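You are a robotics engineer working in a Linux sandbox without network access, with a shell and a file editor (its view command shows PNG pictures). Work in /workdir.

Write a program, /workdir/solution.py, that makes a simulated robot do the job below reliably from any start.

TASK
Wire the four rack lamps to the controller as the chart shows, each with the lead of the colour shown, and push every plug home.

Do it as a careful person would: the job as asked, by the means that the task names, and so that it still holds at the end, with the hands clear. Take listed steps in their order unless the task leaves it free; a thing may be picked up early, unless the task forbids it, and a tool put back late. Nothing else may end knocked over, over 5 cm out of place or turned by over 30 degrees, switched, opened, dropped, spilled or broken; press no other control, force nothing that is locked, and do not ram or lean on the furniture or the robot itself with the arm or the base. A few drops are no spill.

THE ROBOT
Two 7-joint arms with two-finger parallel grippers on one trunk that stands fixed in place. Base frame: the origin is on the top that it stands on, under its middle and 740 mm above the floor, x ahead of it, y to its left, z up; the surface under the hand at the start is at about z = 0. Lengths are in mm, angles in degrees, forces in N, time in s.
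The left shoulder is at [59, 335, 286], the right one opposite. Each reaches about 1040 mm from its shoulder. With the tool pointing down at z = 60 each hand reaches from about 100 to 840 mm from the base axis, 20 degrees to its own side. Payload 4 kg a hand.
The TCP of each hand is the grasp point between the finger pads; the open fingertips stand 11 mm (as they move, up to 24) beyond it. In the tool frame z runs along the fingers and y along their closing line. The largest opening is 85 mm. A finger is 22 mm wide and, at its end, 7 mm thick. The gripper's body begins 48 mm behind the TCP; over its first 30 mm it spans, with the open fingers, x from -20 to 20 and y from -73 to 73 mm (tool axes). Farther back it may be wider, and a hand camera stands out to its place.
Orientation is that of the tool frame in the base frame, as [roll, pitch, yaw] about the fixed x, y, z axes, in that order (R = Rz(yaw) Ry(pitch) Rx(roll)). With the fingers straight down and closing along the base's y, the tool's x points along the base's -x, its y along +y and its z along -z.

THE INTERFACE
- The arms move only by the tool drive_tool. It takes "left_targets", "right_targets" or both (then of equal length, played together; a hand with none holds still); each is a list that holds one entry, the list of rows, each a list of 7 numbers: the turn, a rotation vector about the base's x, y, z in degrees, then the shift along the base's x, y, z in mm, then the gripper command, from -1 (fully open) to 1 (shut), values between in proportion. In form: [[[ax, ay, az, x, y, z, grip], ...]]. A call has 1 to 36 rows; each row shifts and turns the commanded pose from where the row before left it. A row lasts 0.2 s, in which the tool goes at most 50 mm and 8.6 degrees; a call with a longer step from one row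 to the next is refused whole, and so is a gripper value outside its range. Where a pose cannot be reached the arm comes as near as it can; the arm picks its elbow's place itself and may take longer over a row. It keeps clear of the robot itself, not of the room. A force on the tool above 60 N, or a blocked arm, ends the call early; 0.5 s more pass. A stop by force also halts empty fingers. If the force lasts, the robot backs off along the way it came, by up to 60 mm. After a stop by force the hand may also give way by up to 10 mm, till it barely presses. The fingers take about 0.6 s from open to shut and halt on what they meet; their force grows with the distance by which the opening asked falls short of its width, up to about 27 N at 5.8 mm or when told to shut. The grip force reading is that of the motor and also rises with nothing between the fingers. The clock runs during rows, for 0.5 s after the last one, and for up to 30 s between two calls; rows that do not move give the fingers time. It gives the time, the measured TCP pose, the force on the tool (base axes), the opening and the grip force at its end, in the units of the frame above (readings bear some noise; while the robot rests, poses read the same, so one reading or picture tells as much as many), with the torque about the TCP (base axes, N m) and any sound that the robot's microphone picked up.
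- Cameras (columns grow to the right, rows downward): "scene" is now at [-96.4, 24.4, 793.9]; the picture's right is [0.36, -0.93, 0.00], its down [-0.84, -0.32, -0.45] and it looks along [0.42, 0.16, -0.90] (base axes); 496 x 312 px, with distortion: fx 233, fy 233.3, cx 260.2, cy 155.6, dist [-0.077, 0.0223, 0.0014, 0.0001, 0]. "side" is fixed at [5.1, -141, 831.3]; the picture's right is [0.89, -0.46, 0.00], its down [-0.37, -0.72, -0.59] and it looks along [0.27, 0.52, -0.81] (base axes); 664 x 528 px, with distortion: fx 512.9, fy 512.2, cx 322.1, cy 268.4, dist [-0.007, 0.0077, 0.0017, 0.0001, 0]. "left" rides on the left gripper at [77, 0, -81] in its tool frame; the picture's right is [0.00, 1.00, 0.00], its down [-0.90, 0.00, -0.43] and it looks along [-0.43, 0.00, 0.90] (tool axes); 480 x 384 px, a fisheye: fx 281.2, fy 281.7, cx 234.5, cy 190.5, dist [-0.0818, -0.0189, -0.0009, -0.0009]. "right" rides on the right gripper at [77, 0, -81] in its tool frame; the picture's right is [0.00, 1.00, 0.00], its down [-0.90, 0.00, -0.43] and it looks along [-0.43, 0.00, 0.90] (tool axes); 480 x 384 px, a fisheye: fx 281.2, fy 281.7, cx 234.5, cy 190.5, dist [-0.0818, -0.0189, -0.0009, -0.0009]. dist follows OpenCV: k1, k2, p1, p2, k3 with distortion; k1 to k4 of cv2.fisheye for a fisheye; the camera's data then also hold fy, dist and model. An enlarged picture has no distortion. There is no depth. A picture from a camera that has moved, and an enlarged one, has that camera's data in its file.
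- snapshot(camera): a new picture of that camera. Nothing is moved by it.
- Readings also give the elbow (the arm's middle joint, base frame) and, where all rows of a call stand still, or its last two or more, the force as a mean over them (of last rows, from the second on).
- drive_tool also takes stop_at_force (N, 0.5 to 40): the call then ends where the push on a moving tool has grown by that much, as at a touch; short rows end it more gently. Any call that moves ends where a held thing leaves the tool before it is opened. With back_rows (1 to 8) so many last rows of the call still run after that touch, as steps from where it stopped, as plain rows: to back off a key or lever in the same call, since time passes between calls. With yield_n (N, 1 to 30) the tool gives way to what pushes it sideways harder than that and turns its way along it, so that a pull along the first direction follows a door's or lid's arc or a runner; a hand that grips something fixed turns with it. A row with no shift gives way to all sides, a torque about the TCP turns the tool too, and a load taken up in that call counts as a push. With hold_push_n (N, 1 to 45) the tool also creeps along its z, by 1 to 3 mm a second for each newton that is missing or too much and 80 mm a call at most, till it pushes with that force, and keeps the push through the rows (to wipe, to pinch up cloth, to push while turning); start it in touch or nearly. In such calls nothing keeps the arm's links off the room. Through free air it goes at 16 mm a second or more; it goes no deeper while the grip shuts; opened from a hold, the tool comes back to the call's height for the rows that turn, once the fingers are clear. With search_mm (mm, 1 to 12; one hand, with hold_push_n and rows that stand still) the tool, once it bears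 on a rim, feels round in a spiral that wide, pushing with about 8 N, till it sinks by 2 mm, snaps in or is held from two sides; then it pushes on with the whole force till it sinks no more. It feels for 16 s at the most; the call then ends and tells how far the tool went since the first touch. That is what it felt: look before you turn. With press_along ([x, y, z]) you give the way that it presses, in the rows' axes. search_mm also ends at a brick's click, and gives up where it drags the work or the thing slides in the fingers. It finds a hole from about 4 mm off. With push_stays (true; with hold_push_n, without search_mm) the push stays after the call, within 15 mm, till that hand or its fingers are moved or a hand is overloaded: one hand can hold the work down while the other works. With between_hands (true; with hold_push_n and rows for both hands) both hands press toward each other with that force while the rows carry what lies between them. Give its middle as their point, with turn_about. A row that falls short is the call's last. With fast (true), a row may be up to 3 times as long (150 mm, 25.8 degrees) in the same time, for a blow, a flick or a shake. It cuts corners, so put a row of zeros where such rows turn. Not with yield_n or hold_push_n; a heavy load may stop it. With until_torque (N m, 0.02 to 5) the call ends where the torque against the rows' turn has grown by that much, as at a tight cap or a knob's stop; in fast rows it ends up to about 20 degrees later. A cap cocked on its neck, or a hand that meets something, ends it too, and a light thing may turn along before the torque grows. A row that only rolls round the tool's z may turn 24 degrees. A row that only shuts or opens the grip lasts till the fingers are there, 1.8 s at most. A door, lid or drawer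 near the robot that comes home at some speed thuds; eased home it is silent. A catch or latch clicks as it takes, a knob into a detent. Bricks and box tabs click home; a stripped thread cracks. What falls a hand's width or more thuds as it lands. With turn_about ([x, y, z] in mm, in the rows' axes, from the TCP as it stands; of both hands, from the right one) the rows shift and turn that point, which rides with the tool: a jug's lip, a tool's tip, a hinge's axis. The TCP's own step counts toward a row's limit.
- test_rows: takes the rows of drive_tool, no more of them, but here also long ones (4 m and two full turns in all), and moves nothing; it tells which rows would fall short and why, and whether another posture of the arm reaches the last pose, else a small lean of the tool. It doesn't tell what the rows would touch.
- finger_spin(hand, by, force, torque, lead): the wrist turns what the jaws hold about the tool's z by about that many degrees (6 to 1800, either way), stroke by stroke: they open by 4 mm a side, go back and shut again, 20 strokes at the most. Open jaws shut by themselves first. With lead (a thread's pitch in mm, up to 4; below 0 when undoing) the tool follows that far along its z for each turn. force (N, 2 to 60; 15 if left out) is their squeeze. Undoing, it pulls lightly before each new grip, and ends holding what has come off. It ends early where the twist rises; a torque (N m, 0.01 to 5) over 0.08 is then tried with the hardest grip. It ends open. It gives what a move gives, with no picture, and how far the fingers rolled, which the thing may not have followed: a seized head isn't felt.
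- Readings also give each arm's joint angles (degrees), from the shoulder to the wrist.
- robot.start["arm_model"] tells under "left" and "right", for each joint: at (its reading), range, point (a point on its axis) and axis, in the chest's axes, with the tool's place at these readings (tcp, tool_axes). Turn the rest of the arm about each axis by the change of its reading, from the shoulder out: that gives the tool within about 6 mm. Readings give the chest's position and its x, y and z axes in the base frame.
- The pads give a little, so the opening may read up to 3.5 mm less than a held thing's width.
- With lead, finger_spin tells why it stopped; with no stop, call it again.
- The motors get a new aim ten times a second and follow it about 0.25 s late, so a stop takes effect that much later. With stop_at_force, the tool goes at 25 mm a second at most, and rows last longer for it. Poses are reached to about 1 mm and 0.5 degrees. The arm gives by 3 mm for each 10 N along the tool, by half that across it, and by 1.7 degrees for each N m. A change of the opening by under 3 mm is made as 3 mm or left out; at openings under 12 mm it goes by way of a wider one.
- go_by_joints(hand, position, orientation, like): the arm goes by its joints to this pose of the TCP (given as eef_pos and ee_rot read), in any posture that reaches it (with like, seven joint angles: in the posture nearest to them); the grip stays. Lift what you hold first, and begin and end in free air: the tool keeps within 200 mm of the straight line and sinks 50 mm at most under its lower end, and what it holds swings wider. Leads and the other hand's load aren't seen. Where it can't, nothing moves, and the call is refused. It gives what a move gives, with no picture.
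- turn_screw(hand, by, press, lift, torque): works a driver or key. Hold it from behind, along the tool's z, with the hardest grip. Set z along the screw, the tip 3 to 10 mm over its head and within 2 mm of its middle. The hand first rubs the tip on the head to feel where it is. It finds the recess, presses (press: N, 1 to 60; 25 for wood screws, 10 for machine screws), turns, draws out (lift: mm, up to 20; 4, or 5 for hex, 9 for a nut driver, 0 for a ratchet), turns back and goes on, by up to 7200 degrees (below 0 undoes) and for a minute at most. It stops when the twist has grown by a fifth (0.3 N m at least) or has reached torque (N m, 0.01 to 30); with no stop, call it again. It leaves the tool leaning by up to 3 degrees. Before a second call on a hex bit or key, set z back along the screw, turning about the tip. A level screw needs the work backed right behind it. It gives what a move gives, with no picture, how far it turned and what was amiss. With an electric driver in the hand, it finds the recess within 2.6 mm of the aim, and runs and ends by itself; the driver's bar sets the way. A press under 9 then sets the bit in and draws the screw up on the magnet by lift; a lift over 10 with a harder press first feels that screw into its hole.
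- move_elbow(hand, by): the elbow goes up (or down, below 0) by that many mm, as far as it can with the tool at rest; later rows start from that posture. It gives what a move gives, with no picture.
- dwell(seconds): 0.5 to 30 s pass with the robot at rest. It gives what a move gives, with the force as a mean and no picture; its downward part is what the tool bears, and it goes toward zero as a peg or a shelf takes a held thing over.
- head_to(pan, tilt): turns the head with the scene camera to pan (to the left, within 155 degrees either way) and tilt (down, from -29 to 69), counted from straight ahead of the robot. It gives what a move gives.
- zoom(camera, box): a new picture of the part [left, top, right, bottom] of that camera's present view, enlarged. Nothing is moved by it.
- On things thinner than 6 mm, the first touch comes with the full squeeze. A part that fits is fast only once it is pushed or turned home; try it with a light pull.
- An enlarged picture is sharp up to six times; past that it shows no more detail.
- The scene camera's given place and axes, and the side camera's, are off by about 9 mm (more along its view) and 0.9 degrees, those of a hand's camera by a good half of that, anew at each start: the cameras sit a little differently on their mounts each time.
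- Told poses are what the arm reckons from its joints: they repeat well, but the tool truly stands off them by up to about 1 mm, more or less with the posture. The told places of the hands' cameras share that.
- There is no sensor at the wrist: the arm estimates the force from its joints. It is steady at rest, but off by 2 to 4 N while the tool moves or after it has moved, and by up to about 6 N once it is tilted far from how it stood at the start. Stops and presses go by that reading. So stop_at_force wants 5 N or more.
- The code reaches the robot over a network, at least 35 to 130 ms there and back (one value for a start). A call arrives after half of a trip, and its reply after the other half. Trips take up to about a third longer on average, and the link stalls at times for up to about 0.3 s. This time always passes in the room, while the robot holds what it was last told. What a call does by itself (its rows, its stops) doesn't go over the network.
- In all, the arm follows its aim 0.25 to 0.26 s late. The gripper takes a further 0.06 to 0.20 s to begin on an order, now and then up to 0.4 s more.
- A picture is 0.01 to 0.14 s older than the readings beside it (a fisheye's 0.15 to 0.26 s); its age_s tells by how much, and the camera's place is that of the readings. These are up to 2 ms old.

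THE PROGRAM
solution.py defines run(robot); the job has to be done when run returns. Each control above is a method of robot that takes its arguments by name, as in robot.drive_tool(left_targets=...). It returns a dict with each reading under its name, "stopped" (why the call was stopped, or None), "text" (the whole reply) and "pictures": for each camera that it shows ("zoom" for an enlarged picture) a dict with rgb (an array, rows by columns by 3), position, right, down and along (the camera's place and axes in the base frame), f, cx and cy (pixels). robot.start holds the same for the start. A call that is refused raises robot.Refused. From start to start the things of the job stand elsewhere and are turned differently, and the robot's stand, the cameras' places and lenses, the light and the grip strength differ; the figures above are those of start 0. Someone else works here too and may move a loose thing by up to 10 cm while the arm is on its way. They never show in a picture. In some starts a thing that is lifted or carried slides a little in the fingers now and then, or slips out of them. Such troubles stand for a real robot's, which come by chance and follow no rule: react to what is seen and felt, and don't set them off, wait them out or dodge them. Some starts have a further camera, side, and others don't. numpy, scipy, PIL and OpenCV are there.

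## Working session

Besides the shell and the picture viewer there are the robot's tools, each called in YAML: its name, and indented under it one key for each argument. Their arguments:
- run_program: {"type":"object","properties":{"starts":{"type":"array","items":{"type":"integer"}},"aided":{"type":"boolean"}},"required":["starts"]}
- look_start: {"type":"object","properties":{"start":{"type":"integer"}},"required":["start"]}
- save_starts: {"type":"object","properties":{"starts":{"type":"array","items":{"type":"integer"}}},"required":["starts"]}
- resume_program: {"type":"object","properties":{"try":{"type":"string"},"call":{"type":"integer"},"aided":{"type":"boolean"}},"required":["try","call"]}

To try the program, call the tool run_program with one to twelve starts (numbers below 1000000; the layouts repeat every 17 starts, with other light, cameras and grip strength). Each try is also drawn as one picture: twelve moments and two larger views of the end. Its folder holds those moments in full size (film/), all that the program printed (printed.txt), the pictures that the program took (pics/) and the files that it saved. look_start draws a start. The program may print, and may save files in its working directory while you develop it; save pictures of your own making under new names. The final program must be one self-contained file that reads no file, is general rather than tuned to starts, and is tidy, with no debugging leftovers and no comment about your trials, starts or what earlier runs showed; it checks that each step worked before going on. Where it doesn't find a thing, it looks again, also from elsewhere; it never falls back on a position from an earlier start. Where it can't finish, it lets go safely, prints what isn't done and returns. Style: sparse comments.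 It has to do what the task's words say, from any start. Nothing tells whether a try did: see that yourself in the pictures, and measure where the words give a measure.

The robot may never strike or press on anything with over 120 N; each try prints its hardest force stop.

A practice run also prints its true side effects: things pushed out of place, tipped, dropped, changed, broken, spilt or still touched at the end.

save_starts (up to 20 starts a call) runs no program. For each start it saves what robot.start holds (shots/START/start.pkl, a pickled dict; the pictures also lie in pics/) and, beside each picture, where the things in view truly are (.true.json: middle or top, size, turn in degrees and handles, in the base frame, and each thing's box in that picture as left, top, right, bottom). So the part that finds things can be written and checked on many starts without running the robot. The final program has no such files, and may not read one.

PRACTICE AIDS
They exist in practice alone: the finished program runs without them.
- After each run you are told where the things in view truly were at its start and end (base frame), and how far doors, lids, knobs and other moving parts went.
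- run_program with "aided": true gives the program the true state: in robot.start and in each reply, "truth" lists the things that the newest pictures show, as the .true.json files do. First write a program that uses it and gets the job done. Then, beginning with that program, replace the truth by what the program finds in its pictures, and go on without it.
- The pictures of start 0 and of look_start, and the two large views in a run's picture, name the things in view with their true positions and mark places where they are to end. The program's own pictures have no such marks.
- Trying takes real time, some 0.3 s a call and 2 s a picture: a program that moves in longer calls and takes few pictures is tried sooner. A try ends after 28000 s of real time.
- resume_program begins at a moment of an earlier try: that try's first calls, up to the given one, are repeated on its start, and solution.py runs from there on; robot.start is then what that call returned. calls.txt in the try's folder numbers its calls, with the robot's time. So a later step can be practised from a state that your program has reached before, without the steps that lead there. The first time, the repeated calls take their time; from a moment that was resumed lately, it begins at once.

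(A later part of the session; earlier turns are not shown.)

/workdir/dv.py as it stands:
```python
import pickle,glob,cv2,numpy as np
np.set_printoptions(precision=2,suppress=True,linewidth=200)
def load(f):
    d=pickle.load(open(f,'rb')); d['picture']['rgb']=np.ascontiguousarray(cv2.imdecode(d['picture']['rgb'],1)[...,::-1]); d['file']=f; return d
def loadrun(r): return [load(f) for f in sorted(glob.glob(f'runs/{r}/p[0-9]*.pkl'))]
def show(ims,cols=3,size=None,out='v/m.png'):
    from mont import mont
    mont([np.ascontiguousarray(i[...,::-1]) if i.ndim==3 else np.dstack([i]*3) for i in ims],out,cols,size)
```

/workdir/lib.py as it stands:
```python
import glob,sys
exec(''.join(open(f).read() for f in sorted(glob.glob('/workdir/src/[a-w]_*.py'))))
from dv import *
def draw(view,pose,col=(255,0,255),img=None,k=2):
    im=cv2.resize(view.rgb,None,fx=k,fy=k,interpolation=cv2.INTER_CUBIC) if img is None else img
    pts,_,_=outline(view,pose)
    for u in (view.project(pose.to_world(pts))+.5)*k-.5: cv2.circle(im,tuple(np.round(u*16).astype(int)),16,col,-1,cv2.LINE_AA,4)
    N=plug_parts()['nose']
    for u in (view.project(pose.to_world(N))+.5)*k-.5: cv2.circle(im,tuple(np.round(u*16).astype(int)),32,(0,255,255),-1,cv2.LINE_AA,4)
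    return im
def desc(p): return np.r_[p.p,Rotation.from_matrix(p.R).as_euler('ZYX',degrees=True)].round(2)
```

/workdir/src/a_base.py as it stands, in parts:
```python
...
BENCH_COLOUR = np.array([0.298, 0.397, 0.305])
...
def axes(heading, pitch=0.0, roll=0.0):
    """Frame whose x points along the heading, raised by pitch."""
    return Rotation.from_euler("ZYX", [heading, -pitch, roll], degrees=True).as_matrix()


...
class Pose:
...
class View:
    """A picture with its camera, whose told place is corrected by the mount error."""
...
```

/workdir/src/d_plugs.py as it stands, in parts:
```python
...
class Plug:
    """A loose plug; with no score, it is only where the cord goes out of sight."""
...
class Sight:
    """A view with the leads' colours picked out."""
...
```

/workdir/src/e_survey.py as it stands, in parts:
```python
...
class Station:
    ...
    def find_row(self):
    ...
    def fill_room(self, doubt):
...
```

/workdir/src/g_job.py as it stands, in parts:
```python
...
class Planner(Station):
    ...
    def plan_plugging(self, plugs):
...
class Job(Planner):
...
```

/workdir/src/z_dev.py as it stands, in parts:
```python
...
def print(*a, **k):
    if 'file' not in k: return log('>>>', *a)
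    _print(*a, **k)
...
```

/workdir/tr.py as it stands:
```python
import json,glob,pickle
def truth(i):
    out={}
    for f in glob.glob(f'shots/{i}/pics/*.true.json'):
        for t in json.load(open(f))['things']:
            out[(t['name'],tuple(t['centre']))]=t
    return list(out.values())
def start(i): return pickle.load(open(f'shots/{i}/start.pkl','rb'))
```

```bash
cd /workdir && cat > t20.py <<'EOF'
from lib import *
import lib,time; lib.log=lambda *a:None; lib.desc=desc
from tr import start
def mk(yc):
    class R: Refused=Exception
    R.start=start(0); J=Job(R); J.find_row()
    for b,dy in zip(J.boxes,(330,205,0,-205,-330)): b.pose=Pose(np.array([421.,yc+dy,45.]),np.eye(3))
    for s,c in zip(J.sockets,'blue red red yellow blue green yellow green'.split()): s.colour=c
    J.fill_room(0.); J.working=[]
    rgb=np.full((460,960,3),[90,120,92],np.uint8); eye=np.array([-96,24,794.]); high=(481,yc+480)
    J.sights=[Sight(View({"rgb": rgb, "position": eye, "right": (0, -1, 0), "down": (-1, 0, 0), "along": (0, 0, -1),"f": eye[2], "cx": high[1] - eye[1], "cy": high[0] - eye[0]}),BENCH_COLOUR)]
    return J
if __name__=='__main__':
  for yc in eval(sys.argv[1]):
    J=mk(yc)
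    for h in eval(sys.argv[2]):
      print('yc',yc,'heading',h,'cols y-yc',list(range(0,-301,-60)))
      for x in (340,290,240,190):
        row=''
        for si in (3,6,5,7):
          for s in J.sockets: s.plugged=False
          so=J.sockets[si]
          for dy in range(0,-301,-60):
            p=Plug(so.colour,Pose(np.array([x,yc+dy,7.]),axes(h)),1.); J.plugs=[p]
            J.open_sockets=lambda c:[so]
            r=J.plan_plugging([p]); row+=' %s%2d'%(r[1].arm.side[0],r[1].cost) if r else '  - '
          row+=' |'
        print(x,row,flush=True)
EOF
(time python3 t20.py '(5,55)' '(-90,)' > /tmp/a.txt) 2>&1 | grep real & python3 t20.py '(105,305)' '(-90,)' > /tmp/b.txt; wait; cat /tmp/a.txt /tmp/b.txt; grep -h -B1 -A2 "changed by as much" runs/012_start{0,4,8,12}/log.txt | grep "#" | cut -c1-130 | head -90
```

```text
real	2m53.013s
yc 5 heading -90 cols y-yc [0, -60, -120, -180, -240, -300]
340  r 5 r 5 r 5 r 5 r 5 r 5 | r 5 r 5 r 5 r 5 r 5 r 5 | r 5 r 5 r 5 r 5 r 5 r 5 | r 6 r 6 r 6 r 6 r 6 r 6 |
290  r 5 r 5 r 5 r 5 r 5 r 8 | r 6 r 5 r 5 r 5 r 5 r 7 | r 5 r 5 r 5 r 5 r 5 r 7 | r 6 r 6 r 6 r 6 r 6 r 8 |
240  r 5 r 5 r 5 l 5 l11  -  | r 6 r 6 r 5 l 6 l11  -  | r 5 r 5 r 5 l 6 l11  -  | r 6 r 6 r 6 r 7  -   -  |
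190  r 5 r 5 r 5 l 8  -   -  | r 6 r 6 r 6 l 8  -   -  | r 5 r 5 r 5 l 8  -   -  | r 7 r 6 r 7  -   -   -  |
yc 55 heading -90 cols y-yc [0, -60, -120, -180, -240, -300]
340  r 5 r 5 r 5 r 5 r 5 r 5 | r 5 r 5 r 5 r 5 r 5 r 5 | r 5 r 5 r 5 r 5 r 5 r 5 | r 6 r 6 r 6 r 6 r 5 r 5 |
290  r 5 r 5 r 5 r 5 r 5 r 5 | r 6 r 5 r 5 r 5 r 5 r 5 | r 5 r 5 r 5 r 5 r 5 r 5 | r 6 r 6 r 6 r 6 r 6 l 6 |
240  r 5 r 5 r 5 r 5 l 6  -  | r 6 r 6 r 5 r 5 l 6  -  | r 5 r 5 r 5 r 5 l 6  -  | r 6 r 6 r 6 r 6 l 6  -  |
190  r 5 r 5 r 5 r 5 l 9  -  | r 6 r 6 r 6 r 6 l 9  -  | r 5 r 5 r 5 r 5 l 9  -  | r 6 r 6 r 6 l 6 l 9  -  |
yc 105 heading -90 cols y-yc [0, -60, -120, -180, -240, -300]
340  r 5 r 5 r 5 r 5 r 5 r 5 | r 5 r 5 r 5 r 5 r 5 r 5 | r 5 r 5 r 5 r 5 r 5 r 5 | r 6 r 6 r 5 r 5 r 5 r 5 |
290  r 5 r 5 r 5 r 5 r 5 r 5 | r 5 r 5 r 5 r 5 r 5 r 5 | r 5 r 5 r 5 r 5 r 5 r 5 | r 6 r 6 r 6 r 5 r 5 r 5 |
240  r 6 r 5 r 5 r 5 r 5 l 6 | r 6 r 5 r 5 r 5 r 5 l 6 | r 6 r 5 r 5 r 5 r 5 l 6 | r 6 r 6 r 6 r 6 r 5 l 6 |
190  r 6 r 5 r 5 r 5 r 6 l11 | r 6 r 5 r 5 r 5 l 6 l11 | r 6 r 5 r 5 r 5 r 6 l11 | r 6 r 6 r 6 r 6 l 6 l11 |
yc 305 heading -90 cols y-yc [0, -60, -120, -180, -240, -300]
340  l 6 l 6 l 5 l 5 l 5 l 5 | l 6 r 6 r 5 r 5 r 5 r 5 | l 6 r 6 r 5 r 5 r 5 r 5 | l 6 r 6 r 5 r 5 r 5 r 5 |
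290  l 8 l 7 l 6 l 5 l 5 l 5 | l 8 l 7 r 6 r 5 r 5 r 5 | l 8 l 7 r 6 r 5 r 5 r 5 | l 8 l 7 r 6 r 5 r 5 r 5 |
240   -   -  l11 l 6 l 5 l 5 |  -   -  r 8 r 6 r 5 r 5 |  -   -  r 8 r 6 r 5 r 5 |  -   -  r 8 r 6 r 5 r 5 |
190   -   -   -  l11 l 7 l 6 |  -   -   -  r 7 r 6 r 5 |  -   -   -  r 7 r 6 r 5 |  -   -   -  r 7 r 6 r 5 |
      #196 dr l t=424 [311.6, 601.2, 101.3] [-180, 0, 180] F [2.0, -0.4, 0.2] g 15.2 q [-81, 35, -48, 117, -142, -45, 10] 
      #197 dr l t=427 [306.0, 600.9, 37.5] [-180, 11, 180] F [0.5, 1.0, 1.5] g 14.7 q [-83, 40, -38, 128, -129, -19, 5] !! ["stopp
      #198 dr l t=428 [306.1, 600.8, 37.5] [-180, 11, 180] F [0.4, 1.1, 1.7] g 26.0 q [-83, 40, -38, 128, -129, -19, 5] 
      #199 dr l t=430 [296.6, 600.7, 190.9] [180, 11, 180] F [2.1, -0.9, 0.2] g 26.0 q [-110, 28, -72, 118, -154, -47, 25] 
      #390 dr l t=767 [327.1, 350.5, 102.4] [180, 0, 152] F [2.9, -7.0, -1.8] g 15.2 q [-1, 16, 5, 136, -3, 28, -144] !! ["stopped
      #391 dr l t=769 [326.9, 357.9, 101.6] [-180, 0, 153] F [1.1, -10.6, -0.1] g 15.2 q [-2, 17, 5, 135, -4, 28, -143] !! ["stopp
      #392 dr l t=769 [326.9, 357.7, 102.0] [-180, 0, 154] F [1.5, -7.8, 0.0] g 15.2 q [-1, 17, 6, 135, -3, 28, -144] 
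      #393 dr l t=773 [328.0, 361.0, 36.1] [180, 0, 154] F [0.6, -0.5, 1.9] g 15.2 q [-4, 29, 4, 139, -7, 12, -140] !! ['heard: po
      #394 dr l t=774 [327.9, 361.0, 36.0] [180, 0, 154] F [0.6, -0.1, 1.3] g 26.0 q [-4, 29, 4, 139, -7, 12, -140] 
      #395 dr l t=776 [327.2, 360.8, 189.4] [180, 0, 154] F [1.6, -0.5, -0.1] g 26.0 q [4, 4, 11, 127, 0, 49, -146] 
      #567 dr r t=1074 [366.5, 234.5, 78.0] [180, 7, -180] F [0.8, 1.3, 1.2] g 15.2 q [54, 57, -24, 62, -150, -64, -81] 
      #568 dr r t=1075 [369.3, 235.9, 72.2] [180, 12, 180] F [0.6, -0.3, 4.0] g 15.2 q [57, 56, -21, 65, -146, -60, -85] !! ["stop
      #569 dr r t=1077 [369.1, 235.4, 71.7] [180, 12, -180] F [-0.7, 0.4, 5.0] g 15.2 q [57, 56, -21, 65, -147, -60, -85] !! ["sto
      #570 dr r t=1079 [332.0, 235.6, 70.5] [180, 12, -180] F [2.0, -0.1, 0.3] g 15.2 q [60, 55, -21, 69, -146, -59, -89] 
      #591 dr r t=1124 [371.4, 234.5, 72.6] [-180, 5, -180] F [1.3, -1.4, 5.8] g 14.7 q [52, 60, -28, 59, -148, -66, -80] !! ["sto
      #592 dr r t=1126 [371.0, 234.0, 69.9] [180, 5, -180] F [-3.8, -0.8, 12.0] g 14.7 q [52, 59, -28, 60, -148, -65, -81] 
      #593 dr r t=1127 [371.7, 234.0, 70.2] [180, 5, -180] F [-7.2, -1.5, 12.9] g 14.7 q [51, 60, -28, 60, -148, -65, -80] 
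      #659 dr r t=1262 [369.7, 236.0, 73.4] [180, 5, -180] F [2.1, 0.7, 3.8] g 14.7 q [58, 57, -14, 60, 18, 63, 107] !! ['stops so
      #660 dr r t=1264 [369.9, 233.7, 73.6] [180, 5, 180] F [0.6, 2.0, 3.2] g 14.7 q [57, 57, -14, 60, 18, 63, 107] !! ['stops so 
      #661 dr r t=1266 [332.3, 231.7, 72.2] [180, 4, 180] F [5.4, -0.1, -0.6] g 14.7 q [60, 55, -14, 65, 18, 61, 103] !! ['stops s
      #681 dr l t=1308 [370.8, 233.1, 74.5] [180, 5, -180] F [-1.7, -0.5, 3.7] g 15.2 q [9, 25, -13, 132, 21, 20, 140] !! ['stops 
      #682 dr l t=1309 [370.6, 233.4, 73.3] [180, 5, 180] F [-0.8, -0.4, 4.4] g 15.2 q [9, 25, -13, 132, 22, 20, 140] !! ['stops s
      #683 dr l t=1311 [333.0, 234.0, 71.8] [180, 5, 180] F [-0.5, -0.8, 0.2] g 15.2 q [12, 23, -12, 138, 22, 17, 136] !! ['stops 
      #684 dr l t=1314 [332.7, 234.2, 29.2] [180, 5, 180] F [-1.0, 1.0, 1.4] g 15.2 q [20, 31, -2, 140, 28, 6, 131] !! ['stops so 
      #685 dr l t=1315 [332.7, 234.1, 29.2] [180, 5, 180] F [-0.9, 0.7, 0.9] g 26.0 q [20, 31, -2, 140, 28, 6, 131] !! ['stops so 
      #686 dr l t=1317 [328.7, 234.0, 190.1] [180, 5, 180] F [0.9, -0.7, 0.8] g 26.0 q [-4, 5, -27, 127, 6, 44, 154] !! ['stops so
      #702 dr r t=1345 [371.7, 234.5, 71.7] [180, 6, 180] F [0.8, -1.1, 5.2] g 14.7 q [48, 62, -38, 60, 41, 68, 95] !! ['stops so 
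      #703 dr r t=1347 [372.0, 233.7, 71.8] [180, 5, -180] F [-0.1, -0.5, 5.5] g 14.7 q [48, 62, -38, 59, 41, 69, 96] !! ['stops s
      #704 dr r t=1349 [333.1, 232.5, 70.1] [180, 4, 180] F [2.9, -0.8, 1.7] g 14.7 q [50, 60, -38, 64, 40, 66, 91] !! ['stops so 
      #889 dr r t=1718 [168.5, 53.6, 95.5] [180, 1, 180] F [3.6, -2.6, 0.9] g 14.7 q [52, 33, -32, 112, 27, 41, 79] !! ['stops so 
      #890 dr r t=1722 [164.7, 52.9, 30.0] [180, 12, 179] F [1.4, -0.4, 3.2] g 14.7 q [74, 39, -14, 118, 45, 31, 54] !! ['stops so
      #891 dr r t=1723 [164.6, 53.1, 29.1] [180, 12, 179] F [1.1, -0.2, 1.3] g 26.0 q [74, 39, -14, 118, 45, 31, 54] !! ['stops so
      #892 dr r t=1725 [153.4, 53.0, 189.7] [180, 12, 179] F [1.5, 0.7, 0.4] g 26.0 q [64, 22, -28, 108, 27, 56, 72] !! ['stops so
      #908 dr r t=1759 [310.8, 188.7, 94.6] [180, 0, 176] F [1.5, -2.6, 1.3] g 14.7 q [48, 52, -32, 74, 28, 62, 93] !! ['stops so 
      #909 dr r t=1764 [372.4, 233.7, 70.6] [-180, 6, -180] F [0.5, -0.7, 3.3] g 14.7 q [51, 60, -29, 60, 33, 66, 99] !! ['stops s
      #910 dr r t=1765 [372.1, 234.0, 68.4] [180, 6, 180] F [-4.6, -3.7, 10.4] g 14.7 q [51, 60, -29, 60, 33, 65, 99] !! ['stops s
      #911 dr r t=1766 [372.2, 234.1, 68.5] [180, 5, -180] F [-7.2, -3.8, 10.8] g 14.7 q [51, 60, -29, 60, 33, 65, 99] !! ['stops 
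      #968 dr r t=1882 [369.1, 236.3, 71.5] [180, 12, 180] F [1.9, -2.3, 4.5] g 15.2 q [56, 57, -24, 64, 36, 61, 93] !! ['stops so
      #969 dr r t=1883 [369.3, 235.1, 70.2] [179, 12, 180] F [-2.6, -2.5, 10.4] g 15.2 q [55, 57, -25, 65, 36, 60, 93] !! ['stops 
      #970 dr r t=1884 [369.4, 235.5, 69.9] [179, 11, 180] F [-6.2, -2.9, 11.6] g 14.7 q [55, 57, -25, 65, 36, 61, 94] !! ['stops 
      #1011 dr r t=1974 [336.6, -27.0, 94.5] [-180, 1, 179] F [3.5, 2.0, 0.9] g 14.7 q [25, 35, -33, 111, 29, 42, 104] !! ['stops 
      #1012 dr r t=1978 [332.3, -27.6, 29.2] [180, 13, 179] F [2.7, 1.2, 3.3] g 14.7 q [50, 37, -8, 122, 49, 21, 77] !! ['stops so
      #1013 dr r t=1979 [332.4, -27.4, 28.3] [180, 13, 179] F [1.9, 0.6, 2.2] g 26.0 q [50, 37, -8, 122, 49, 21, 77] !! ['stops so
      #1014 dr r t=1981 [320.8, -27.5, 190.0] [180, 13, 179] F [2.7, -1.0, -1.0] g 26.0 q [35, 18, -28, 113, 27, 48, 100] !! ['sto
      #1030 dr r t=2013 [354.6, 178.2, 97.9] [-180, 0, 179] F [2.1, -0.1, 1.2] g 15.2 q [45, 53, -30, 70, 27, 64, 101] !! ['stops 
      #1031 dr r t=2017 [375.2, 234.3, 77.6] [180, 5, 180] F [2.9, 0.8, 4.1] g 15.2 q [52, 59, -27, 59, 30, 66, 101] !! ['stops so
      #1032 dr r t=2018 [374.1, 234.1, 76.7] [-180, 5, 180] F [4.1, 2.0, 4.2] g 14.7 q [52, 59, -27, 58, 30, 67, 100] !! ['stops s
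      #1033 dr r t=2021 [331.4, 232.5, 74.6] [-179, 4, 180] F [3.5, 0.0, 1.5] g 14.7 q [54, 57, -27, 63, 30, 65, 96] !! ['stops so
      #1101 dr r t=2156 [192.6, 119.9, 94.3] [-180, 0, -180] F [1.9, 2.9, 0.3] g 15.2 q [50, 42, -38, 98, 32, 51, 79] !! ['stops s
      #1102 dr r t=2160 [190.0, 120.0, 27.4] [180, 6, 180] F [2.8, 0.3, 3.9] g 15.2 q [59, 47, -29, 103, 42, 41, 67] !! ['stops so
      #1103 dr r t=2162 [190.0, 119.9, 27.4] [180, 6, 180] F [2.7, 0.1, 3.4] g 26.0 q [59, 47, -29, 103, 42, 41, 67] !! ['stops so
      #1104 dr r t=2164 [184.4, 120.2, 190.4] [180, 6, 180] F [2.9, -0.7, -0.2] g 26.0 q [53, 33, -40, 94, 29, 63, 78] !! ['stops 
      #1182 dr r t=2308 [368.2, 233.7, 73.3] [180, 11, -180] F [2.8, 1.3, 1.6] g 14.7 q [53, 58, -29, 65, 39, 62, 93] !! ['stops s
      #1183 dr r t=2309 [368.4, 233.5, 73.3] [-180, 9, 180] F [2.2, -0.8, 3.5] g 14.7 q [53, 59, -29, 62, 38, 64, 94] !! ['stops s
      #1184 dr r t=2311 [331.9, 232.4, 72.6] [-180, 9, 180] F [3.0, 0.0, 1.3] g 14.7 q [55, 57, -29, 66, 37, 64, 90] !! ['stops so
      #1321 dr r t=2595 [368.6, 235.7, 72.0] [180, 12, 180] F [1.5, -0.9, 3.2] g 14.7 q [53, 58, -30, 65, 41, 63, 91] !! ['stops s
      #1322 dr r t=2596 [368.5, 235.2, 71.6] [180, 12, -180] F [1.7, -0.8, 3.5] g 14.7 q [53, 58, -30, 64, 41, 63, 91] !! ['stops 
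      #1323 dr r t=2598 [332.0, 234.7, 70.0] [-180, 12, -180] F [2.2, 1.9, 1.3] g 14.7 q [56, 57, -29, 68, 41, 62, 87] !! ['stops 
      #1342 dr r t=2630 [371.1, 234.2, 72.8] [180, 5, -180] F [1.4, -2.2, 3.1] g 14.7 q [62, 56, -3, 60, 8, 61, 113] !! ['stops so
      #1343 dr r t=2631 [371.5, 233.9, 72.2] [180, 5, 180] F [0.7, -1.9, 4.6] g 14.7 q [62, 56, -3, 61, 8, 61, 113] !! ['stops so 
      #1344 dr r t=2633 [332.5, 233.0, 71.7] [180, 5, 180] F [3.5, -0.9, 1.6] g 14.7 q [64, 54, -4, 65, 8, 59, 109] !! ['stops so 
      #1542 dr l t=3027 [334.3, 166.9, 94.8] [-180, 0, 179] F [0.2, -0.8, -1.7] g 15.2 q [0, 28, -40, 126, 31, 35, 119] !! ['stops
      #1543 dr l t=3032 [370.4, 234.4, 68.9] [-180, 6, -180] F [-0.8, 1.0, 3.5] g 14.7 q [-4, 28, -30, 132, 43, 23, 119] !! ['stop
      #1544 dr l t=3033 [372.0, 233.7, 68.7] [180, 5, -180] F [-1.2, 0.9, 3.3] g 14.7 q [-4, 29, -30, 131, 42, 24, 119] !! ['stops
      #1545 dr l t=3036 [333.6, 233.4, 68.4] [-180, 5, -180] F [1.6, 1.2, 1.2] g 14.7 q [-1, 26, -29, 137, 44, 21, 114] !! ['stops
      #188 dr r t=346 [186.7, -30.5, 50.2] [-180, 0, 33] F [0.7, 2.8, -0.6] g 3.2 q [46, 33, -28, 128, 35, 26, -68] 
      #189 dr r t=348 [186.1, -30.5, 28.4] [-180, 0, 33] F [-0.7, 2.1, 2.0] g 3.2 q [50, 36, -23, 129, 38, 22, -72] !! ["stopped i
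      #190 dr r t=349 [185.9, -30.0, 28.3] [-180, 0, 33] F [-1.1, 2.3, 3.4] g 20.4 q [50, 36, -23, 129, 38, 22, -72] 
      #191 dr r t=351 [185.9, -30.6, 189.7] [-180, 0, 33] F [-1.4, -0.3, -1.3] g 20.4 q [32, 16, -43, 117, 14, 52, -49] 
      #314 dr r t=572 [280.5, 142.9, 79.7] [180, 0, 88] F [-0.9, 2.4, -0.4] g 3.2 q [49, 46, -27, 88, 24, 52, 4] 
      #315 dr r t=575 [280.3, 142.8, 38.2] [180, 0, 88] F [-0.4, 1.9, 0.4] g 3.2 q [50, 50, -25, 89, 26, 47, 2] !! ["stopped in ro
      #316 dr r t=576 [280.3, 142.7, 38.2] [180, 0, 88] F [-0.2, 1.4, 0.1] g 20.0 q [50, 50, -25, 89, 26, 47, 2] 
      #317 dr r t=577 [280.3, 141.9, 190.0] [180, 0, 88] F [-0.6, 2.2, 0.6] g 20.0 q [48, 38, -30, 80, 19, 67, 8] 
      #155 dr r t=275 [311.3, -12.2, 81.0] [-180, 0, 139] F [-0.9, -2.0, 1.8] g 15.2 q [15, 47, -58, 111, 51, 53, 39] !! ["stopped
      #156 dr r t=278 [331.9, -73.7, 82.1] [180, 0, 139] F [-2.2, 2.3, 0.4] g 14.8 q [4, 44, -59, 117, 52, 50, 46] 
      #157 dr r t=281 [329.3, -73.0, 31.4] [180, 6, 139] F [-2.5, 0.9, 2.4] g 14.8 q [15, 47, -49, 120, 63, 45, 32] 
      #176 dr r t=311 [310.7, -68.5, 29.4] [-180, 6, 135] F [-2.1, -0.4, 1.7] g 15.2 q [46, 36, -7, 122, 25, 26, 61] !! ["stopped 
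      #177 dr r t=312 [311.0, -68.2, 29.5] [-180, 6, 135] F [-2.4, -0.6, 0.4] g 15.2 q [46, 36, -7, 122, 25, 26, 61] !! ["stopped 
      #178 dr r t=313 [310.9, -68.2, 29.5] [-180, 6, 135] F [-2.4, -0.6, 0.6] g 25.8 q [46, 36, -7, 122, 25, 26, 61] 
      #179 dr r t=315 [307.1, -64.3, 190.6] [-180, 6, 135] F [-3.0, -0.9, 0.4] g 25.8 q [38, 17, -18, 111, 14, 55, 72] 
      #192 dr r t=331 [304.5, -68.7, 58.9] [-180, -1, 131] F [-1.6, -0.8, -0.5] g 30.8 q [34, 32, -17, 122, 17, 28, 69] 
      #193 dr r t=333 [304.9, -67.5, 37.8] [-180, -1, 131] F [-1.9, 1.1, 1.7] g 30.8 q [35, 35, -15, 122, 18, 25, 67] !! ["stopped
      #194 dr r t=334 [304.9, -69.0, 39.1] [-180, -1, 131] F [-2.0, 0.3, 0.0] g 30.8 q [35, 35, -15, 122, 18, 25, 68] 
      #355 dr l t=615 [225.7, -22.2, 93.8] [180, 0, 180] F [2.9, 2.4, 0.6] g 14.8 q [47, 31, -24, 114, 20, 39, 96] 
      #356 dr l t=619 [221.9, -22.3, 30.0] [180, 12, 180] F [-0.1, -0.3, 2.9] g 14.8 q [70, 37, -5, 121, 37, 24, 71] !! ["stopped 
      #357 dr l t=620 [221.8, -22.2, 29.8] [180, 12, 180] F [-0.3, -1.3, 0.4] g 25.8 q [70, 37, -5, 121, 37, 24, 71] 
      #358 dr l t=622 [211.5, -22.6, 190.7] [180, 11, -180] F [1.3, 0.2, 0.0] g 25.8 q [60, 18, -19, 112, 22, 52, 88] 
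      #412 dr r t=736 [321.5, -5.5, 94.8] [180, 0, 180] F [-1.3, 0.4, 2.5] g 14.1 q [12, 50, -64, 108, 54, 59, 80] 
      #413 dr r t=739 [317.8, -4.3, 34.3] [180, 11, 180] F [-2.9, 1.0, 3.7] g 14.1 q [25, 50, -51, 118, 73, 48, 56] !! ["stopped i
      #414 dr r t=741 [317.3, -5.5, 33.3] [180, 11, 180] F [-2.1, 1.4, 1.8] g 24.7 q [25, 50, -51, 118, 74, 48, 56] 
```

```bash
cd /workdir && for s in 12 4 8; do echo == $s; grep -E "^  (held|check|grip)|^    push|^PLAN|^>>>|heard" runs/012_start$s/log.txt | sed -E 's/^ +#[0-9]+ .*(heard: [a-z]+).*/\1/; s/^    push/p/; s/  +/ /g' | cut -c1-90 | awk '{ if ($1=="p" || $1=="heard:") printf "%s | ", $0; else print "\n"$0 }' | grep -v "^$" | grep -E "^(p |heard| held| check)" | head -42 | cut -c1-420; done
```

```text
== 12
 held [ 0.6 0.4 0.4 -0.1 0. 0. ] 0.97 gap 15.2
p 2.9 [-3. 1. 1.] 0 False | p 6.6 [-2. 1. -1.] 0 False | p 8.4 [-7. 0. 1.] 0 False | p 11.5 [-6. 1. -0.] 0 False | heard: snap | p 13.6 [-13. -1. 2.] 0 True | 
 check port 4 from the left [ 1.4 0.7 0.1 -0. -0.6 -0. ] 0.9
 held [ 0.4 -0.1 0.1 -0. -1.2 0. ] 0.96 gap 14.8
p 2.9 [0. 1. 0.] 0 False | p 5.1 [-2. -1. 3.] 0 False | p 8.9 [-3. 1. -0.] 0 False | p 10.3 [-9. -1. 1.] 0 False | heard: snap | p 14.1 [-8. 1. -2.] 0 True | 
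 check lamp 4 from the left [ 1.1 -0. -0. 0.1 -0.2 0.3] 1.0
 held [ 1. -0.6 0. 0.2 -0.3 -0. ] 0.84 gap 15.2
p 3.2 [-2. 1. 1.] 0 False | p 4.9 [-5. -0. 1.] 0 False | p 8.5 [-5. 0. 1.] 0 False | p 9.7 [-9. -0. 1.] 0 False | heard: snap | p 13.6 [-10. -0. -0.] 0 True | 
 check port 1 from the left [ 1.2 0.1 0.1 0. 0.2 -0.1] 0.96
 held [ 0.9 -0.4 -0.1 -0. 0.1 -0. ] 0.96 gap 14.8
p 2.4 [ 0. -1. 0.] 0 False | p 4.7 [-4. -2. 2.] 0 False | p 8.5 [-4. 1. -1.] 0 False | p 10.0 [-8. -1. 3.] 0 False | heard: snap | p 13.8 [-9. -1. 2.] 0 True | 
 check lamp 2 from the left [ 0.8 -0.1 -0.1 0.1 0.2 0.1] 1.0
 held [ 1. -0.3 0.2 0.2 -0.5 -0. ] 0.87 gap 15.2
p 2.3 [ 0. -1. -1.] 0 False | p 4.6 [-3. -1. 2.] 0 False | p 8.1 [-5. 0. 1.] 0 False | p 9.0 [-9. 1. 3.] 0 False | heard: snap | p 13.5 [-9. 1. 2.] 0 True | 
 check port 3 from the left [ 0.8 -0.1 0.1 0. 0.2 -0.3] 0.87
 held [ 2. -0.6 1.5 0.2 -1.8 -0. ] 0.94 gap 15.2
p 3.3 [-1. -0. 0.] 0 False | p 5.0 [-4. -0. -1.] 0 False | p 8.5 [-5. -1. 1.] 0 False | p 9.6 [-9. -1. 3.] 0 False | heard: snap | p 14.2 [-9. 2. -2.] 0 True | 
 check lamp 1 from the left [ 0. -0. -0. 0.4 0.1 -0.3] 1.0
heard: thud | 
 held [ 0.3 0.2 0. -0.1 1.4 -0. ] 0.74 gap 15.2
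p 2.9 [ 0. -1. -1.] 0 False | p 5.2 [-3. -0. 2.] 0 False | p 8.6 [-3. 1. 0.] 0 False | p 10.0 [-8. -1. 1.] 0 False | heard: snap | p 13.7 [-8. -1. 2.] 0 True | 
 check port 2 from the left [ 0.2 0.5 0.1 -0. 0.3 0.1] 0.73
heard: pop | 
 held [ 2.5 -0.2 1.4 -0.1 -2.6 0. ] 0.77 gap 15.2
p 2.2 [-2. -0. -1.] 0 False | p 3.5 [-7. 2. 1.] 0 False | p 6.1 [-9. 2. 2.] 0 False | p 7.9 [-9. -1. 1.] 0 False | heard: snap | p 12.2 [-9. 0. 2.] 0 True | 
 check lamp 3 from the left [ 0.2 -0.6 0. 0.1 -1.1 -0.3] 1.0
 check lamp 4 from the left [ 0.7 0.5 -0.1 -0.3 -0.4 0.2] 1.0
 check lamp 3 from the left [ 0.1 0.1 0. 0.1 -0.9 -0.2] 1.0
 check port 4 from the left [-0.2 0.9 0. -0.1 0.2 -0.4] 1.0
 check port 3 from the left [-1.4 -1.4 0. 5. 0.9 -0.2] 0.99
 check port 2 from the left [-0.1 -0.7 0.1 3.5 1.3 0.2] 0.98
 check port 1 from the left [ 1.2 0.2 0.1 0.1 -0.1 0.1] 0.93
 check lamp 2 from the left [ 1.3 -0.2 -0. 1.7 -0.2 0.1] 1.0
 check lamp 1 from the left [ 0. 0. 0. -0. 0. -0.] 0.0
 held [ 1.2 -0.4 0.3 0.3 0.3 -0. ] 0.94 gap 15.2
p 2.3 [-1. -0. -2.] 0 False | p 3.4 [-6. -1. 2.] 0 False | p 6.9 [-7. -1. 4.] 0 False | p 9.0 [-10. -2. 0.] 0 False | heard: snap | p 13.1 [-10. -0. 2.] 0 True | 
 check lamp 1 from the left [-0.3 0.2 -0. 0.1 -0.2 -0.7] 1.0
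 check lamp 4 from the left [ 0.9 0.1 -0.1 -0.3 -0.3 0.2] 1.0
 check lamp 3 from the left [ 0.3 0.2 0. -0.3 -0.7 -0.2] 1.0
 check port 4 from the left [-0.1 0.8 0. 0. 0.3 -0.5] 1.0
 check port 3 from the left [-1.5 -1.3 0. 4.4 0.9 -0.2] 1.0
 check port 2 from the left [-0.2 -0.9 0.1 3.1 1. 0.2] 1.0
== 4
 held [-0.9 0.7 -0.6 0.2 -1. -0. ] 0.94 gap 15.6
p 2.8 [-0. 1. 1.] 0 False | p 3.7 [-7. 1. 3.] 0 False | p 3.7 [-12. 1. 3.] 0 False | p 4.1 [-18. 0. 3.] 1 False | p 8.5 [-11. -0. 1.] 1 False | heard: snap | p 14.1 [-8. 0. -2.] 1 True | 
 check port 3 from the left [ 1. 0.6 0.1 -0.2 0.3 0.4] 0.88
 held [ 0.1 1. -0.3 0.2 0.1 -0. ] 0.94 gap 14.8
p 1.9 [-4. 0. 1.] 0 False | p 5.1 [-3. -0. 1.] 0 False | p 7.3 [-8. -0. 2.] 0 False | heard: snap | p 10.5 [-7. -0. 1.] 0 True | 
 check lamp 1 from the left [-2.2 -0.9 -0. 1.5 -0.5 -0. ] 1.0
heard: pop | 
 held [-0.5 0.7 -0.2 0.1 -0.1 -0. ] 0.94 gap 15.2
p 2.2 [-1. -0. 2.] 0 False | p 5.6 [-4. 1. 1.] 0 False | p 7.3 [-6. 1. 1.] 0 False | heard: snap | p 11.6 [-7. -1. 0.] 0 True | 
 check lamp 1 from the left [-1.1 -0.3 -0. 0.4 -0.3 0. ] 1.0
 held [-0.1 0.6 -0.3 -0.1 -0.2 0. ] 1.0 gap 15.2
p 2.5 [-2. 1. 0.] 0 False | p 4.6 [-6. -2. 1.] 0 False | p 8.1 [-7. -1. -0.] 0 False | p 9.4 [-11. -2. -0.] 0 False | heard: snap | p 13.8 [-11. -1. -0.] 0 True | 
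 check port 4 from the left [ 1.1 0.7 0.1 0.1 -0.6 -0.2] 0.95
 held [-0.7 0.8 0. 0.2 -1. -0. ] 0.94 gap 15.2
p 2.6 [-1. 1. -1.] 0 False | p 5.4 [-5. 1. -2.] 0 False | p 9.3 [-6. 1. -1.] 0 False | p 10.7 [-9. 5. -0.] 0 False | p 11.3 [-13. 4. 0.] 0 False | p 12.9 [-13. 2. 1.] 0 False | heard: snap | p 15.8 [-15. 1. -0.] 0 True | 
 check lamp 4 from the left [-0. 0.5 -0.1 -0.3 0.2 -0. ] 1.0
 held [-0.8 0.7 -0.2 0.2 -2. -0. ] 0.86 gap 15.2
p 3.3 [-1. 0. 0.] 0 False | p 5.9 [-3. -1. 0.] 0 False | p 8.8 [-6. -1. 1.] 0 False | p 11.6 [-9. -0. 2.] 0 False | heard: snap | p 13.7 [-11. -1. 0.] 0 True | 
 check port 1 from the left [ 0.7 -0.2 0.1 0.2 -0.1 0.3] 0.91
 held [-0.8 0.8 -0.5 0.2 -0.7 -0. ] 0.95 gap 15.2
p 2.7 [-3. -0. 0.] 0 False | p 5.9 [-4. -0. -1.] 0 False | p 8.1 [-8. 1. 3.] 0 False | heard: snap | p 12.3 [-7. -0. -0.] 0 True | 
 check lamp 2 from the left [-1. -0.3 -0. 0. 0.2 0.1] 1.0
 held [-0.5 0.3 -1. -0. -0.9 0. ] 0.72 gap 15.2
p 1.6 [-4. -2. 1.] 0 False | p 2.4 [-5. -1. 1.] 1 False | p 4.9 [-6. -2. 2.] 1 False | p 6.4 [-6. 0. 2.] 1 False | heard: snap | p 10.3 [-7. -1. 2.] 1 True | 
 check port 2 from the left [-1.2 0.5 0.1 0.1 0.5 -0.1] 0.9
 held [-0.6 0.4 -0.3 0. 1.5 -0. ] 0.86 gap 15.2
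p 3.1 [ 1. -1. 1.] 0 False | p 5.8 [-2. 1. -2.] 0 False | p 10.0 [-4. 1. -2.] 0 False | p 11.1 [-10. -1. 0.] 0 False | p 13.2 [-14. 1. -1.] 0 False | heard: snap | p 16.2 [-13. -1. -1.] 0 True | 
 check lamp 3 from the left [ 0.5 -0.1 -0. -0.1 0.1 -0.2] 1.0
 check lamp 4 from the left [ 0.1 0.6 -0.1 -0.6 -0.2 -0.1] 1.0
 check lamp 3 from the left [ 0.7 -0.1 0. -0.1 -0.5 -0. ] 1.0
 check port 4 from the left [ 1.5 0.3 0.1 0.6 -0.6 -0.3] 0.96
 check port 3 from the left [-0.3 -0.1 0. 1.3 1. -0.2] 0.97
 check port 2 from the left [-0.8 0.3 0.1 0.3 0.6 -0. ] 0.84
 check port 1 from the left [ 0.9 -0.1 0.1 -0. -0.2 0.1] 0.97
 check lamp 2 from the left [-1.2 -0.2 -0. 0.5 -0.3 0.1] 1.0
 check lamp 1 from the left [-2. -0.4 -0. 1.1 -0.4 -0.1] 1.0
heard: pop | 
 held [-0. 0.7 -0.3 -0.1 -0.4 -0. ] 0.84 gap 15.2
p 1.9 [-4. 1. 2.] 0 False | p 4.8 [-3. 1. -2.] 0 False | p 6.8 [-7. -0. 3.] 0 False | heard: snap | p 10.2 [-7. 0. 1.] 0 True | 
 check lamp 1 from the left [-3.2 -0.4 -0. 0.2 -0.3 -0.2] 1.0
heard: pop | 
 held [-0. 0.6 -0.1 -0. 0.7 -0. ] 0.91 gap 15.2
== 8
 held [ 0.4 0. 0. 0.2 -1. -0. ] 0.89 gap 14.8
p 2.5 [ 1. -0. -2.] 0 False | p 4.5 [-5. 2. 2.] 0 False | p 7.9 [-5. 1. -1.] 0 False | p 9.3 [-10. 2. 2.] 0 False | heard: snap | p 13.2 [-8. 1. 0.] 0 True | 
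 check port 3 from the left [0.8 0.2 0.1 0.2 0.1 0. ] 0.87
 held [ 0.4 0.2 0.5 -0.1 -1.2 0. ] 0.82 gap 15.6
p 1.5 [-1. -1. -0.] 0 False | p 1.8 [-6. -0. 1.] 1 False | p 2.2 [-5. 2. -1.] 1 False | p 6.0 [-5. 1. 4.] 1 False | p 8.9 [-6. -2. 1.] 1 False | heard: snap | p 13.7 [-4. -2. 1.] 1 True | 
 check lamp 1 from the left [ 0.1 0.6 -0. 0.3 -0.5 -0.1] 1.0
 held [ 0.3 -0.1 -0.2 -0. 0.2 0. ] 0.98 gap 15.2
p 3.3 [-2. 2. 1.] 0 False | p 5.2 [-5. -1. -1.] 0 False | p 8.9 [-6. 0. 0.] 0 False | p 10.9 [-8. -1. 2.] 0 False | heard: snap | p 14.1 [-9. -1. -0.] 0 True | 
 check port 4 from the left [ 1. 0.7 0.1 0.1 -0.4 -0.1] 0.89
 held [-1.3 -0.2 -0.1 -0.1 -2.9 0. ] 0.99 gap 14.8
p 3.3 [-1. 2. 1.] 0 False | p 5.2 [-3. 1. 0.] 0 False | p 8.4 [-4. -0. -3.] 0 False | p 10.0 [-9. 1. 1.] 0 False | heard: snap | p 14.2 [-10. 0. 3.] 0 True | 
 check lamp 4 from the left [ 0.7 0.1 -0.1 -0.1 -0. -0. ] 1.0
 held [3.2 0.1 1.3 0. 0.8 0. ] 0.41 gap 15.6
heard: thud | 
 held [ 0.6 0.1 -0. 0.1 3.1 0. ] 0.78 gap 15.2
p 2.3 [ 3. -3. 0.] 0 False | p 5.7 [-2. 1. 4.] 0 False | p 7.1 [-6. -1. 1.] 0 False | p 9.2 [-8. -0. 2.] 0 False | p 9.8 [-15. 1. 3.] 0 False | p 10.9 [-17. 1. -2.] 1 False | heard: snap | p 16.0 [-10. -0. -2.] 1 True | 
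 check port 1 from the left [ 1.2 0.2 0.1 0.4 0.5 -0. ] 0.92
 held [ 2. 0.3 0.4 0. -0. 0. ] 0.97 gap 15.2
p 3.0 [-1. 2. 2.] 0 False | p 3.2 [-6. -0. 1.] 0 False | p 2.9 [-14. -3. 2.] 0 False | p 3.1 [-18. -0. 6.] 1 False | p 7.7 [-11. 2. 0.] 1 False | heard: snap | p 13.6 [-7. 0. -2.] 1 True | 
 check lamp 2 from the left [ 0.5 0.2 -0. -0.1 0.4 0.1] 1.0
 held [ 1.6 0. 1.7 -0.1 -2.6 0. ] 0.68 gap 15.2
p -0.8 [-9. 0. 3.] 1 False | p -0.6 [-7. 0. -1.] 2 False | p -0.5 [-9. 1. 1.] 3 False | p -0.5 [-6. 1. -1.] 4 False | p -0.2 [-11. 1. 3.] 5 False | p -0.5 [-5. -1. -3.] 6 False | 
 held [ 1. 0.4 1.3 -0.1 -1.4 0. ] 0.73 gap 14.8
p -0.9 [-6. 2. 1.] 1 False | p -0.7 [-8. 2. 1.] 2 False | p -0.5 [-8. -1. -2.] 3 False | p -0.4 [-9. 1. 3.] 4 False | p -0.4 [-6. 1. -2.] 5 False | p -0.2 [-9. 1. 2.] 6 False | 
 held [ 1.3 0.4 0.8 0. -1.7 -0. ] 0.72 gap 14.8
p -3.5 [-10. 1. 3.] 1 False | p -0.5 [-0. 1. 0.] 1 False | p 0.2 [-8. -0. 1.] 2 False | p 0.5 [-6. 0. 0.] 3 False | p 0.9 [-11. 1. 1.] 4 False | p 0.9 [-5. -3. -2.] 5 False | p 1.0 [-9. 0. -2.] 6 False | 
 held [-0.7 -0.1 0.8 0.2 -3.7 -0. ] 0.69 gap 14.1
p 2.2 [-2. 1. -2.] 0 False | p 2.0 [-10. -2. 2.] 1 False | p 2.2 [-8. -0. 1.] 2 False | p 2.2 [-5. 1. -1.] 3 False | p 2.2 [-11. 1. -1.] 4 False | p 2.3 [-8. -1. -1.] 5 False | p 2.3 [-8. -2. -0.] 6 False | 
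 held [-0.6 0.2 0.9 0.2 -4. -0. ] 0.71 gap 14.1
p 2.1 [-2. 2. 0.] 0 False | p 2.3 [-9. -1. -1.] 1 False | p 2.3 [-6. -1. 1.] 2 False | p 2.1 [-7. 1. -1.] 3 False | p 2.4 [-10. 1. -1.] 4 False | p 2.5 [-9. 1. -2.] 5 False | p 2.3 [-7. -1. 2.] 6 False | 
 held [-0.8 -0.1 0.6 0.2 -3.6 -0. ] 0.73 gap 14.1
p 2.3 [-3. 0. -0.] 0 False | p 2.3 [-9. 0. -1.] 1 False | p 2.3 [-9. 0. 2.] 2 False | p 2.3 [-7. -1. 1.] 3 False | p 2.3 [-9. 0. 0.] 4 False | p 2.3 [-7. 1. -2.] 5 False | p 2.3 [-8. -1. 1.] 6 False | 
 held [ 1.8 -0. 0.6 0.2 1.5 0. ] 0.77 gap 14.1
p 2.9 [ 1. 1. -2.] 0 False | p 3.9 [-4. 1. -0.] 0 False | p 4.0 [-8. 1. 1.] 0 False | p 3.9 [-16. 2. 2.] 1 False | p 4.0 [-21. 3. 4.] 2 False | p 3.9 [-18. 0. 2.] 2 False | p 4.0 [-22. 1. 0.] 3 False | p 4.0 [-23. 2. 4.] 4 False | p 4.7 [-24. 2. 3.] 5 False | p 4.7 [-22. 2. -0.] 5 False | p 5.7 [-23. -0. 0.] 5 False | p 7.6 [-26. -1. 3.] 6 False | 
 held [0.1 0.3 0.1 0.2 0.3 0. ] 0.82 gap 14.1
p 4.0 [-2. -0. 1.] 0 False | p 4.6 [-5. -2. 0.] 0 False | p 4.5 [-11. 0. 3.] 0 False | p 4.5 [-17. -1. 2.] 1 False | p 4.5 [-21. 1. 4.] 2 False | p 4.5 [-21. 0. 0.] 3 False | p 4.6 [-19. 2. 2.] 3 False | p 5.1 [-24. -1. 0.] 4 False | p 5.6 [-22. -1. 0.] 5 False | p 6.1 [-23. 2. 0.] 5 False | p 7.3 [-28. -2. -1.] 6 False | 
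 held [-3.3 0.2 1. 0.1 -4.5 -0. ] 0.81 gap 14.1
p 2.9 [ 1. -1. 0.] 0 False | p 4.2 [-4. 0. 2.] 0 False | p 4.3 [-9. -0. -2.] 0 False | p 4.3 [-15. 0. 4.] 0 False | p 4.4 [-18. 2. 4.] 1 False | p 4.3 [-21. -1. 2.] 2 False | p 4.4 [-19. -1. 2.] 2 False | p 4.4 [-22. 1. 2.] 3 False | p 4.5 [-21. -1. 2.] 4 False | p 4.7 [-23. 0. -1.] 5 False | p 5.0 [-26. 1. -2.] 6 False | 
 held [-0.8 0. 1. 0.2 -2.3 -0. ] 0.77 gap 14.1
p 2.9 [-0. -2. 2.] 0 False | p 3.5 [-5. -0. 2.] 0 False | p 3.6 [-11. 1. 4.] 0 False | p 3.6 [-17. -0. 4.] 1 False | p 3.5 [-19. -1. 3.] 2 False | p 3.6 [-20. -0. 2.] 3 False | p 3.6 [-20. 2. 1.] 3 False | p 3.6 [-24. 1. 3.] 4 False | p 3.7 [-26. -1. 3.] 5 False | p 3.7 [-24. -0. 0.] 6 False | 
 held [-0.7 0.2 0.7 0.1 -2.6 -0. ] 0.77 gap 14.1
p 2.5 [ 4. 0. -1.] 0 False | p 2.7 [-4. 0. 0.] 0 False | p 3.9 [-8. -0. -0.] 0 False | p 3.9 [-15. 2. 2.] 0 False | p 3.9 [-21. 2. 3.] 1 False | p 4.0 [-17. 1. 1.] 1 False | p 4.0 [-21. 1. 1.] 2 False | p 4.0 [-19. 0. 0.] 2 False | p 4.1 [-25. 3. 2.] 3 False | p 4.0 [-17. 0. -2.] 3 False | p 4.4 [-25. 0. 1.] 4 False | p 4.8 [-22. -0. -2.] 4 False | p 5.9 [-26. 1. -3.] 5 False | p 6.2 [-24. 0. 1.] 6 False | 
```

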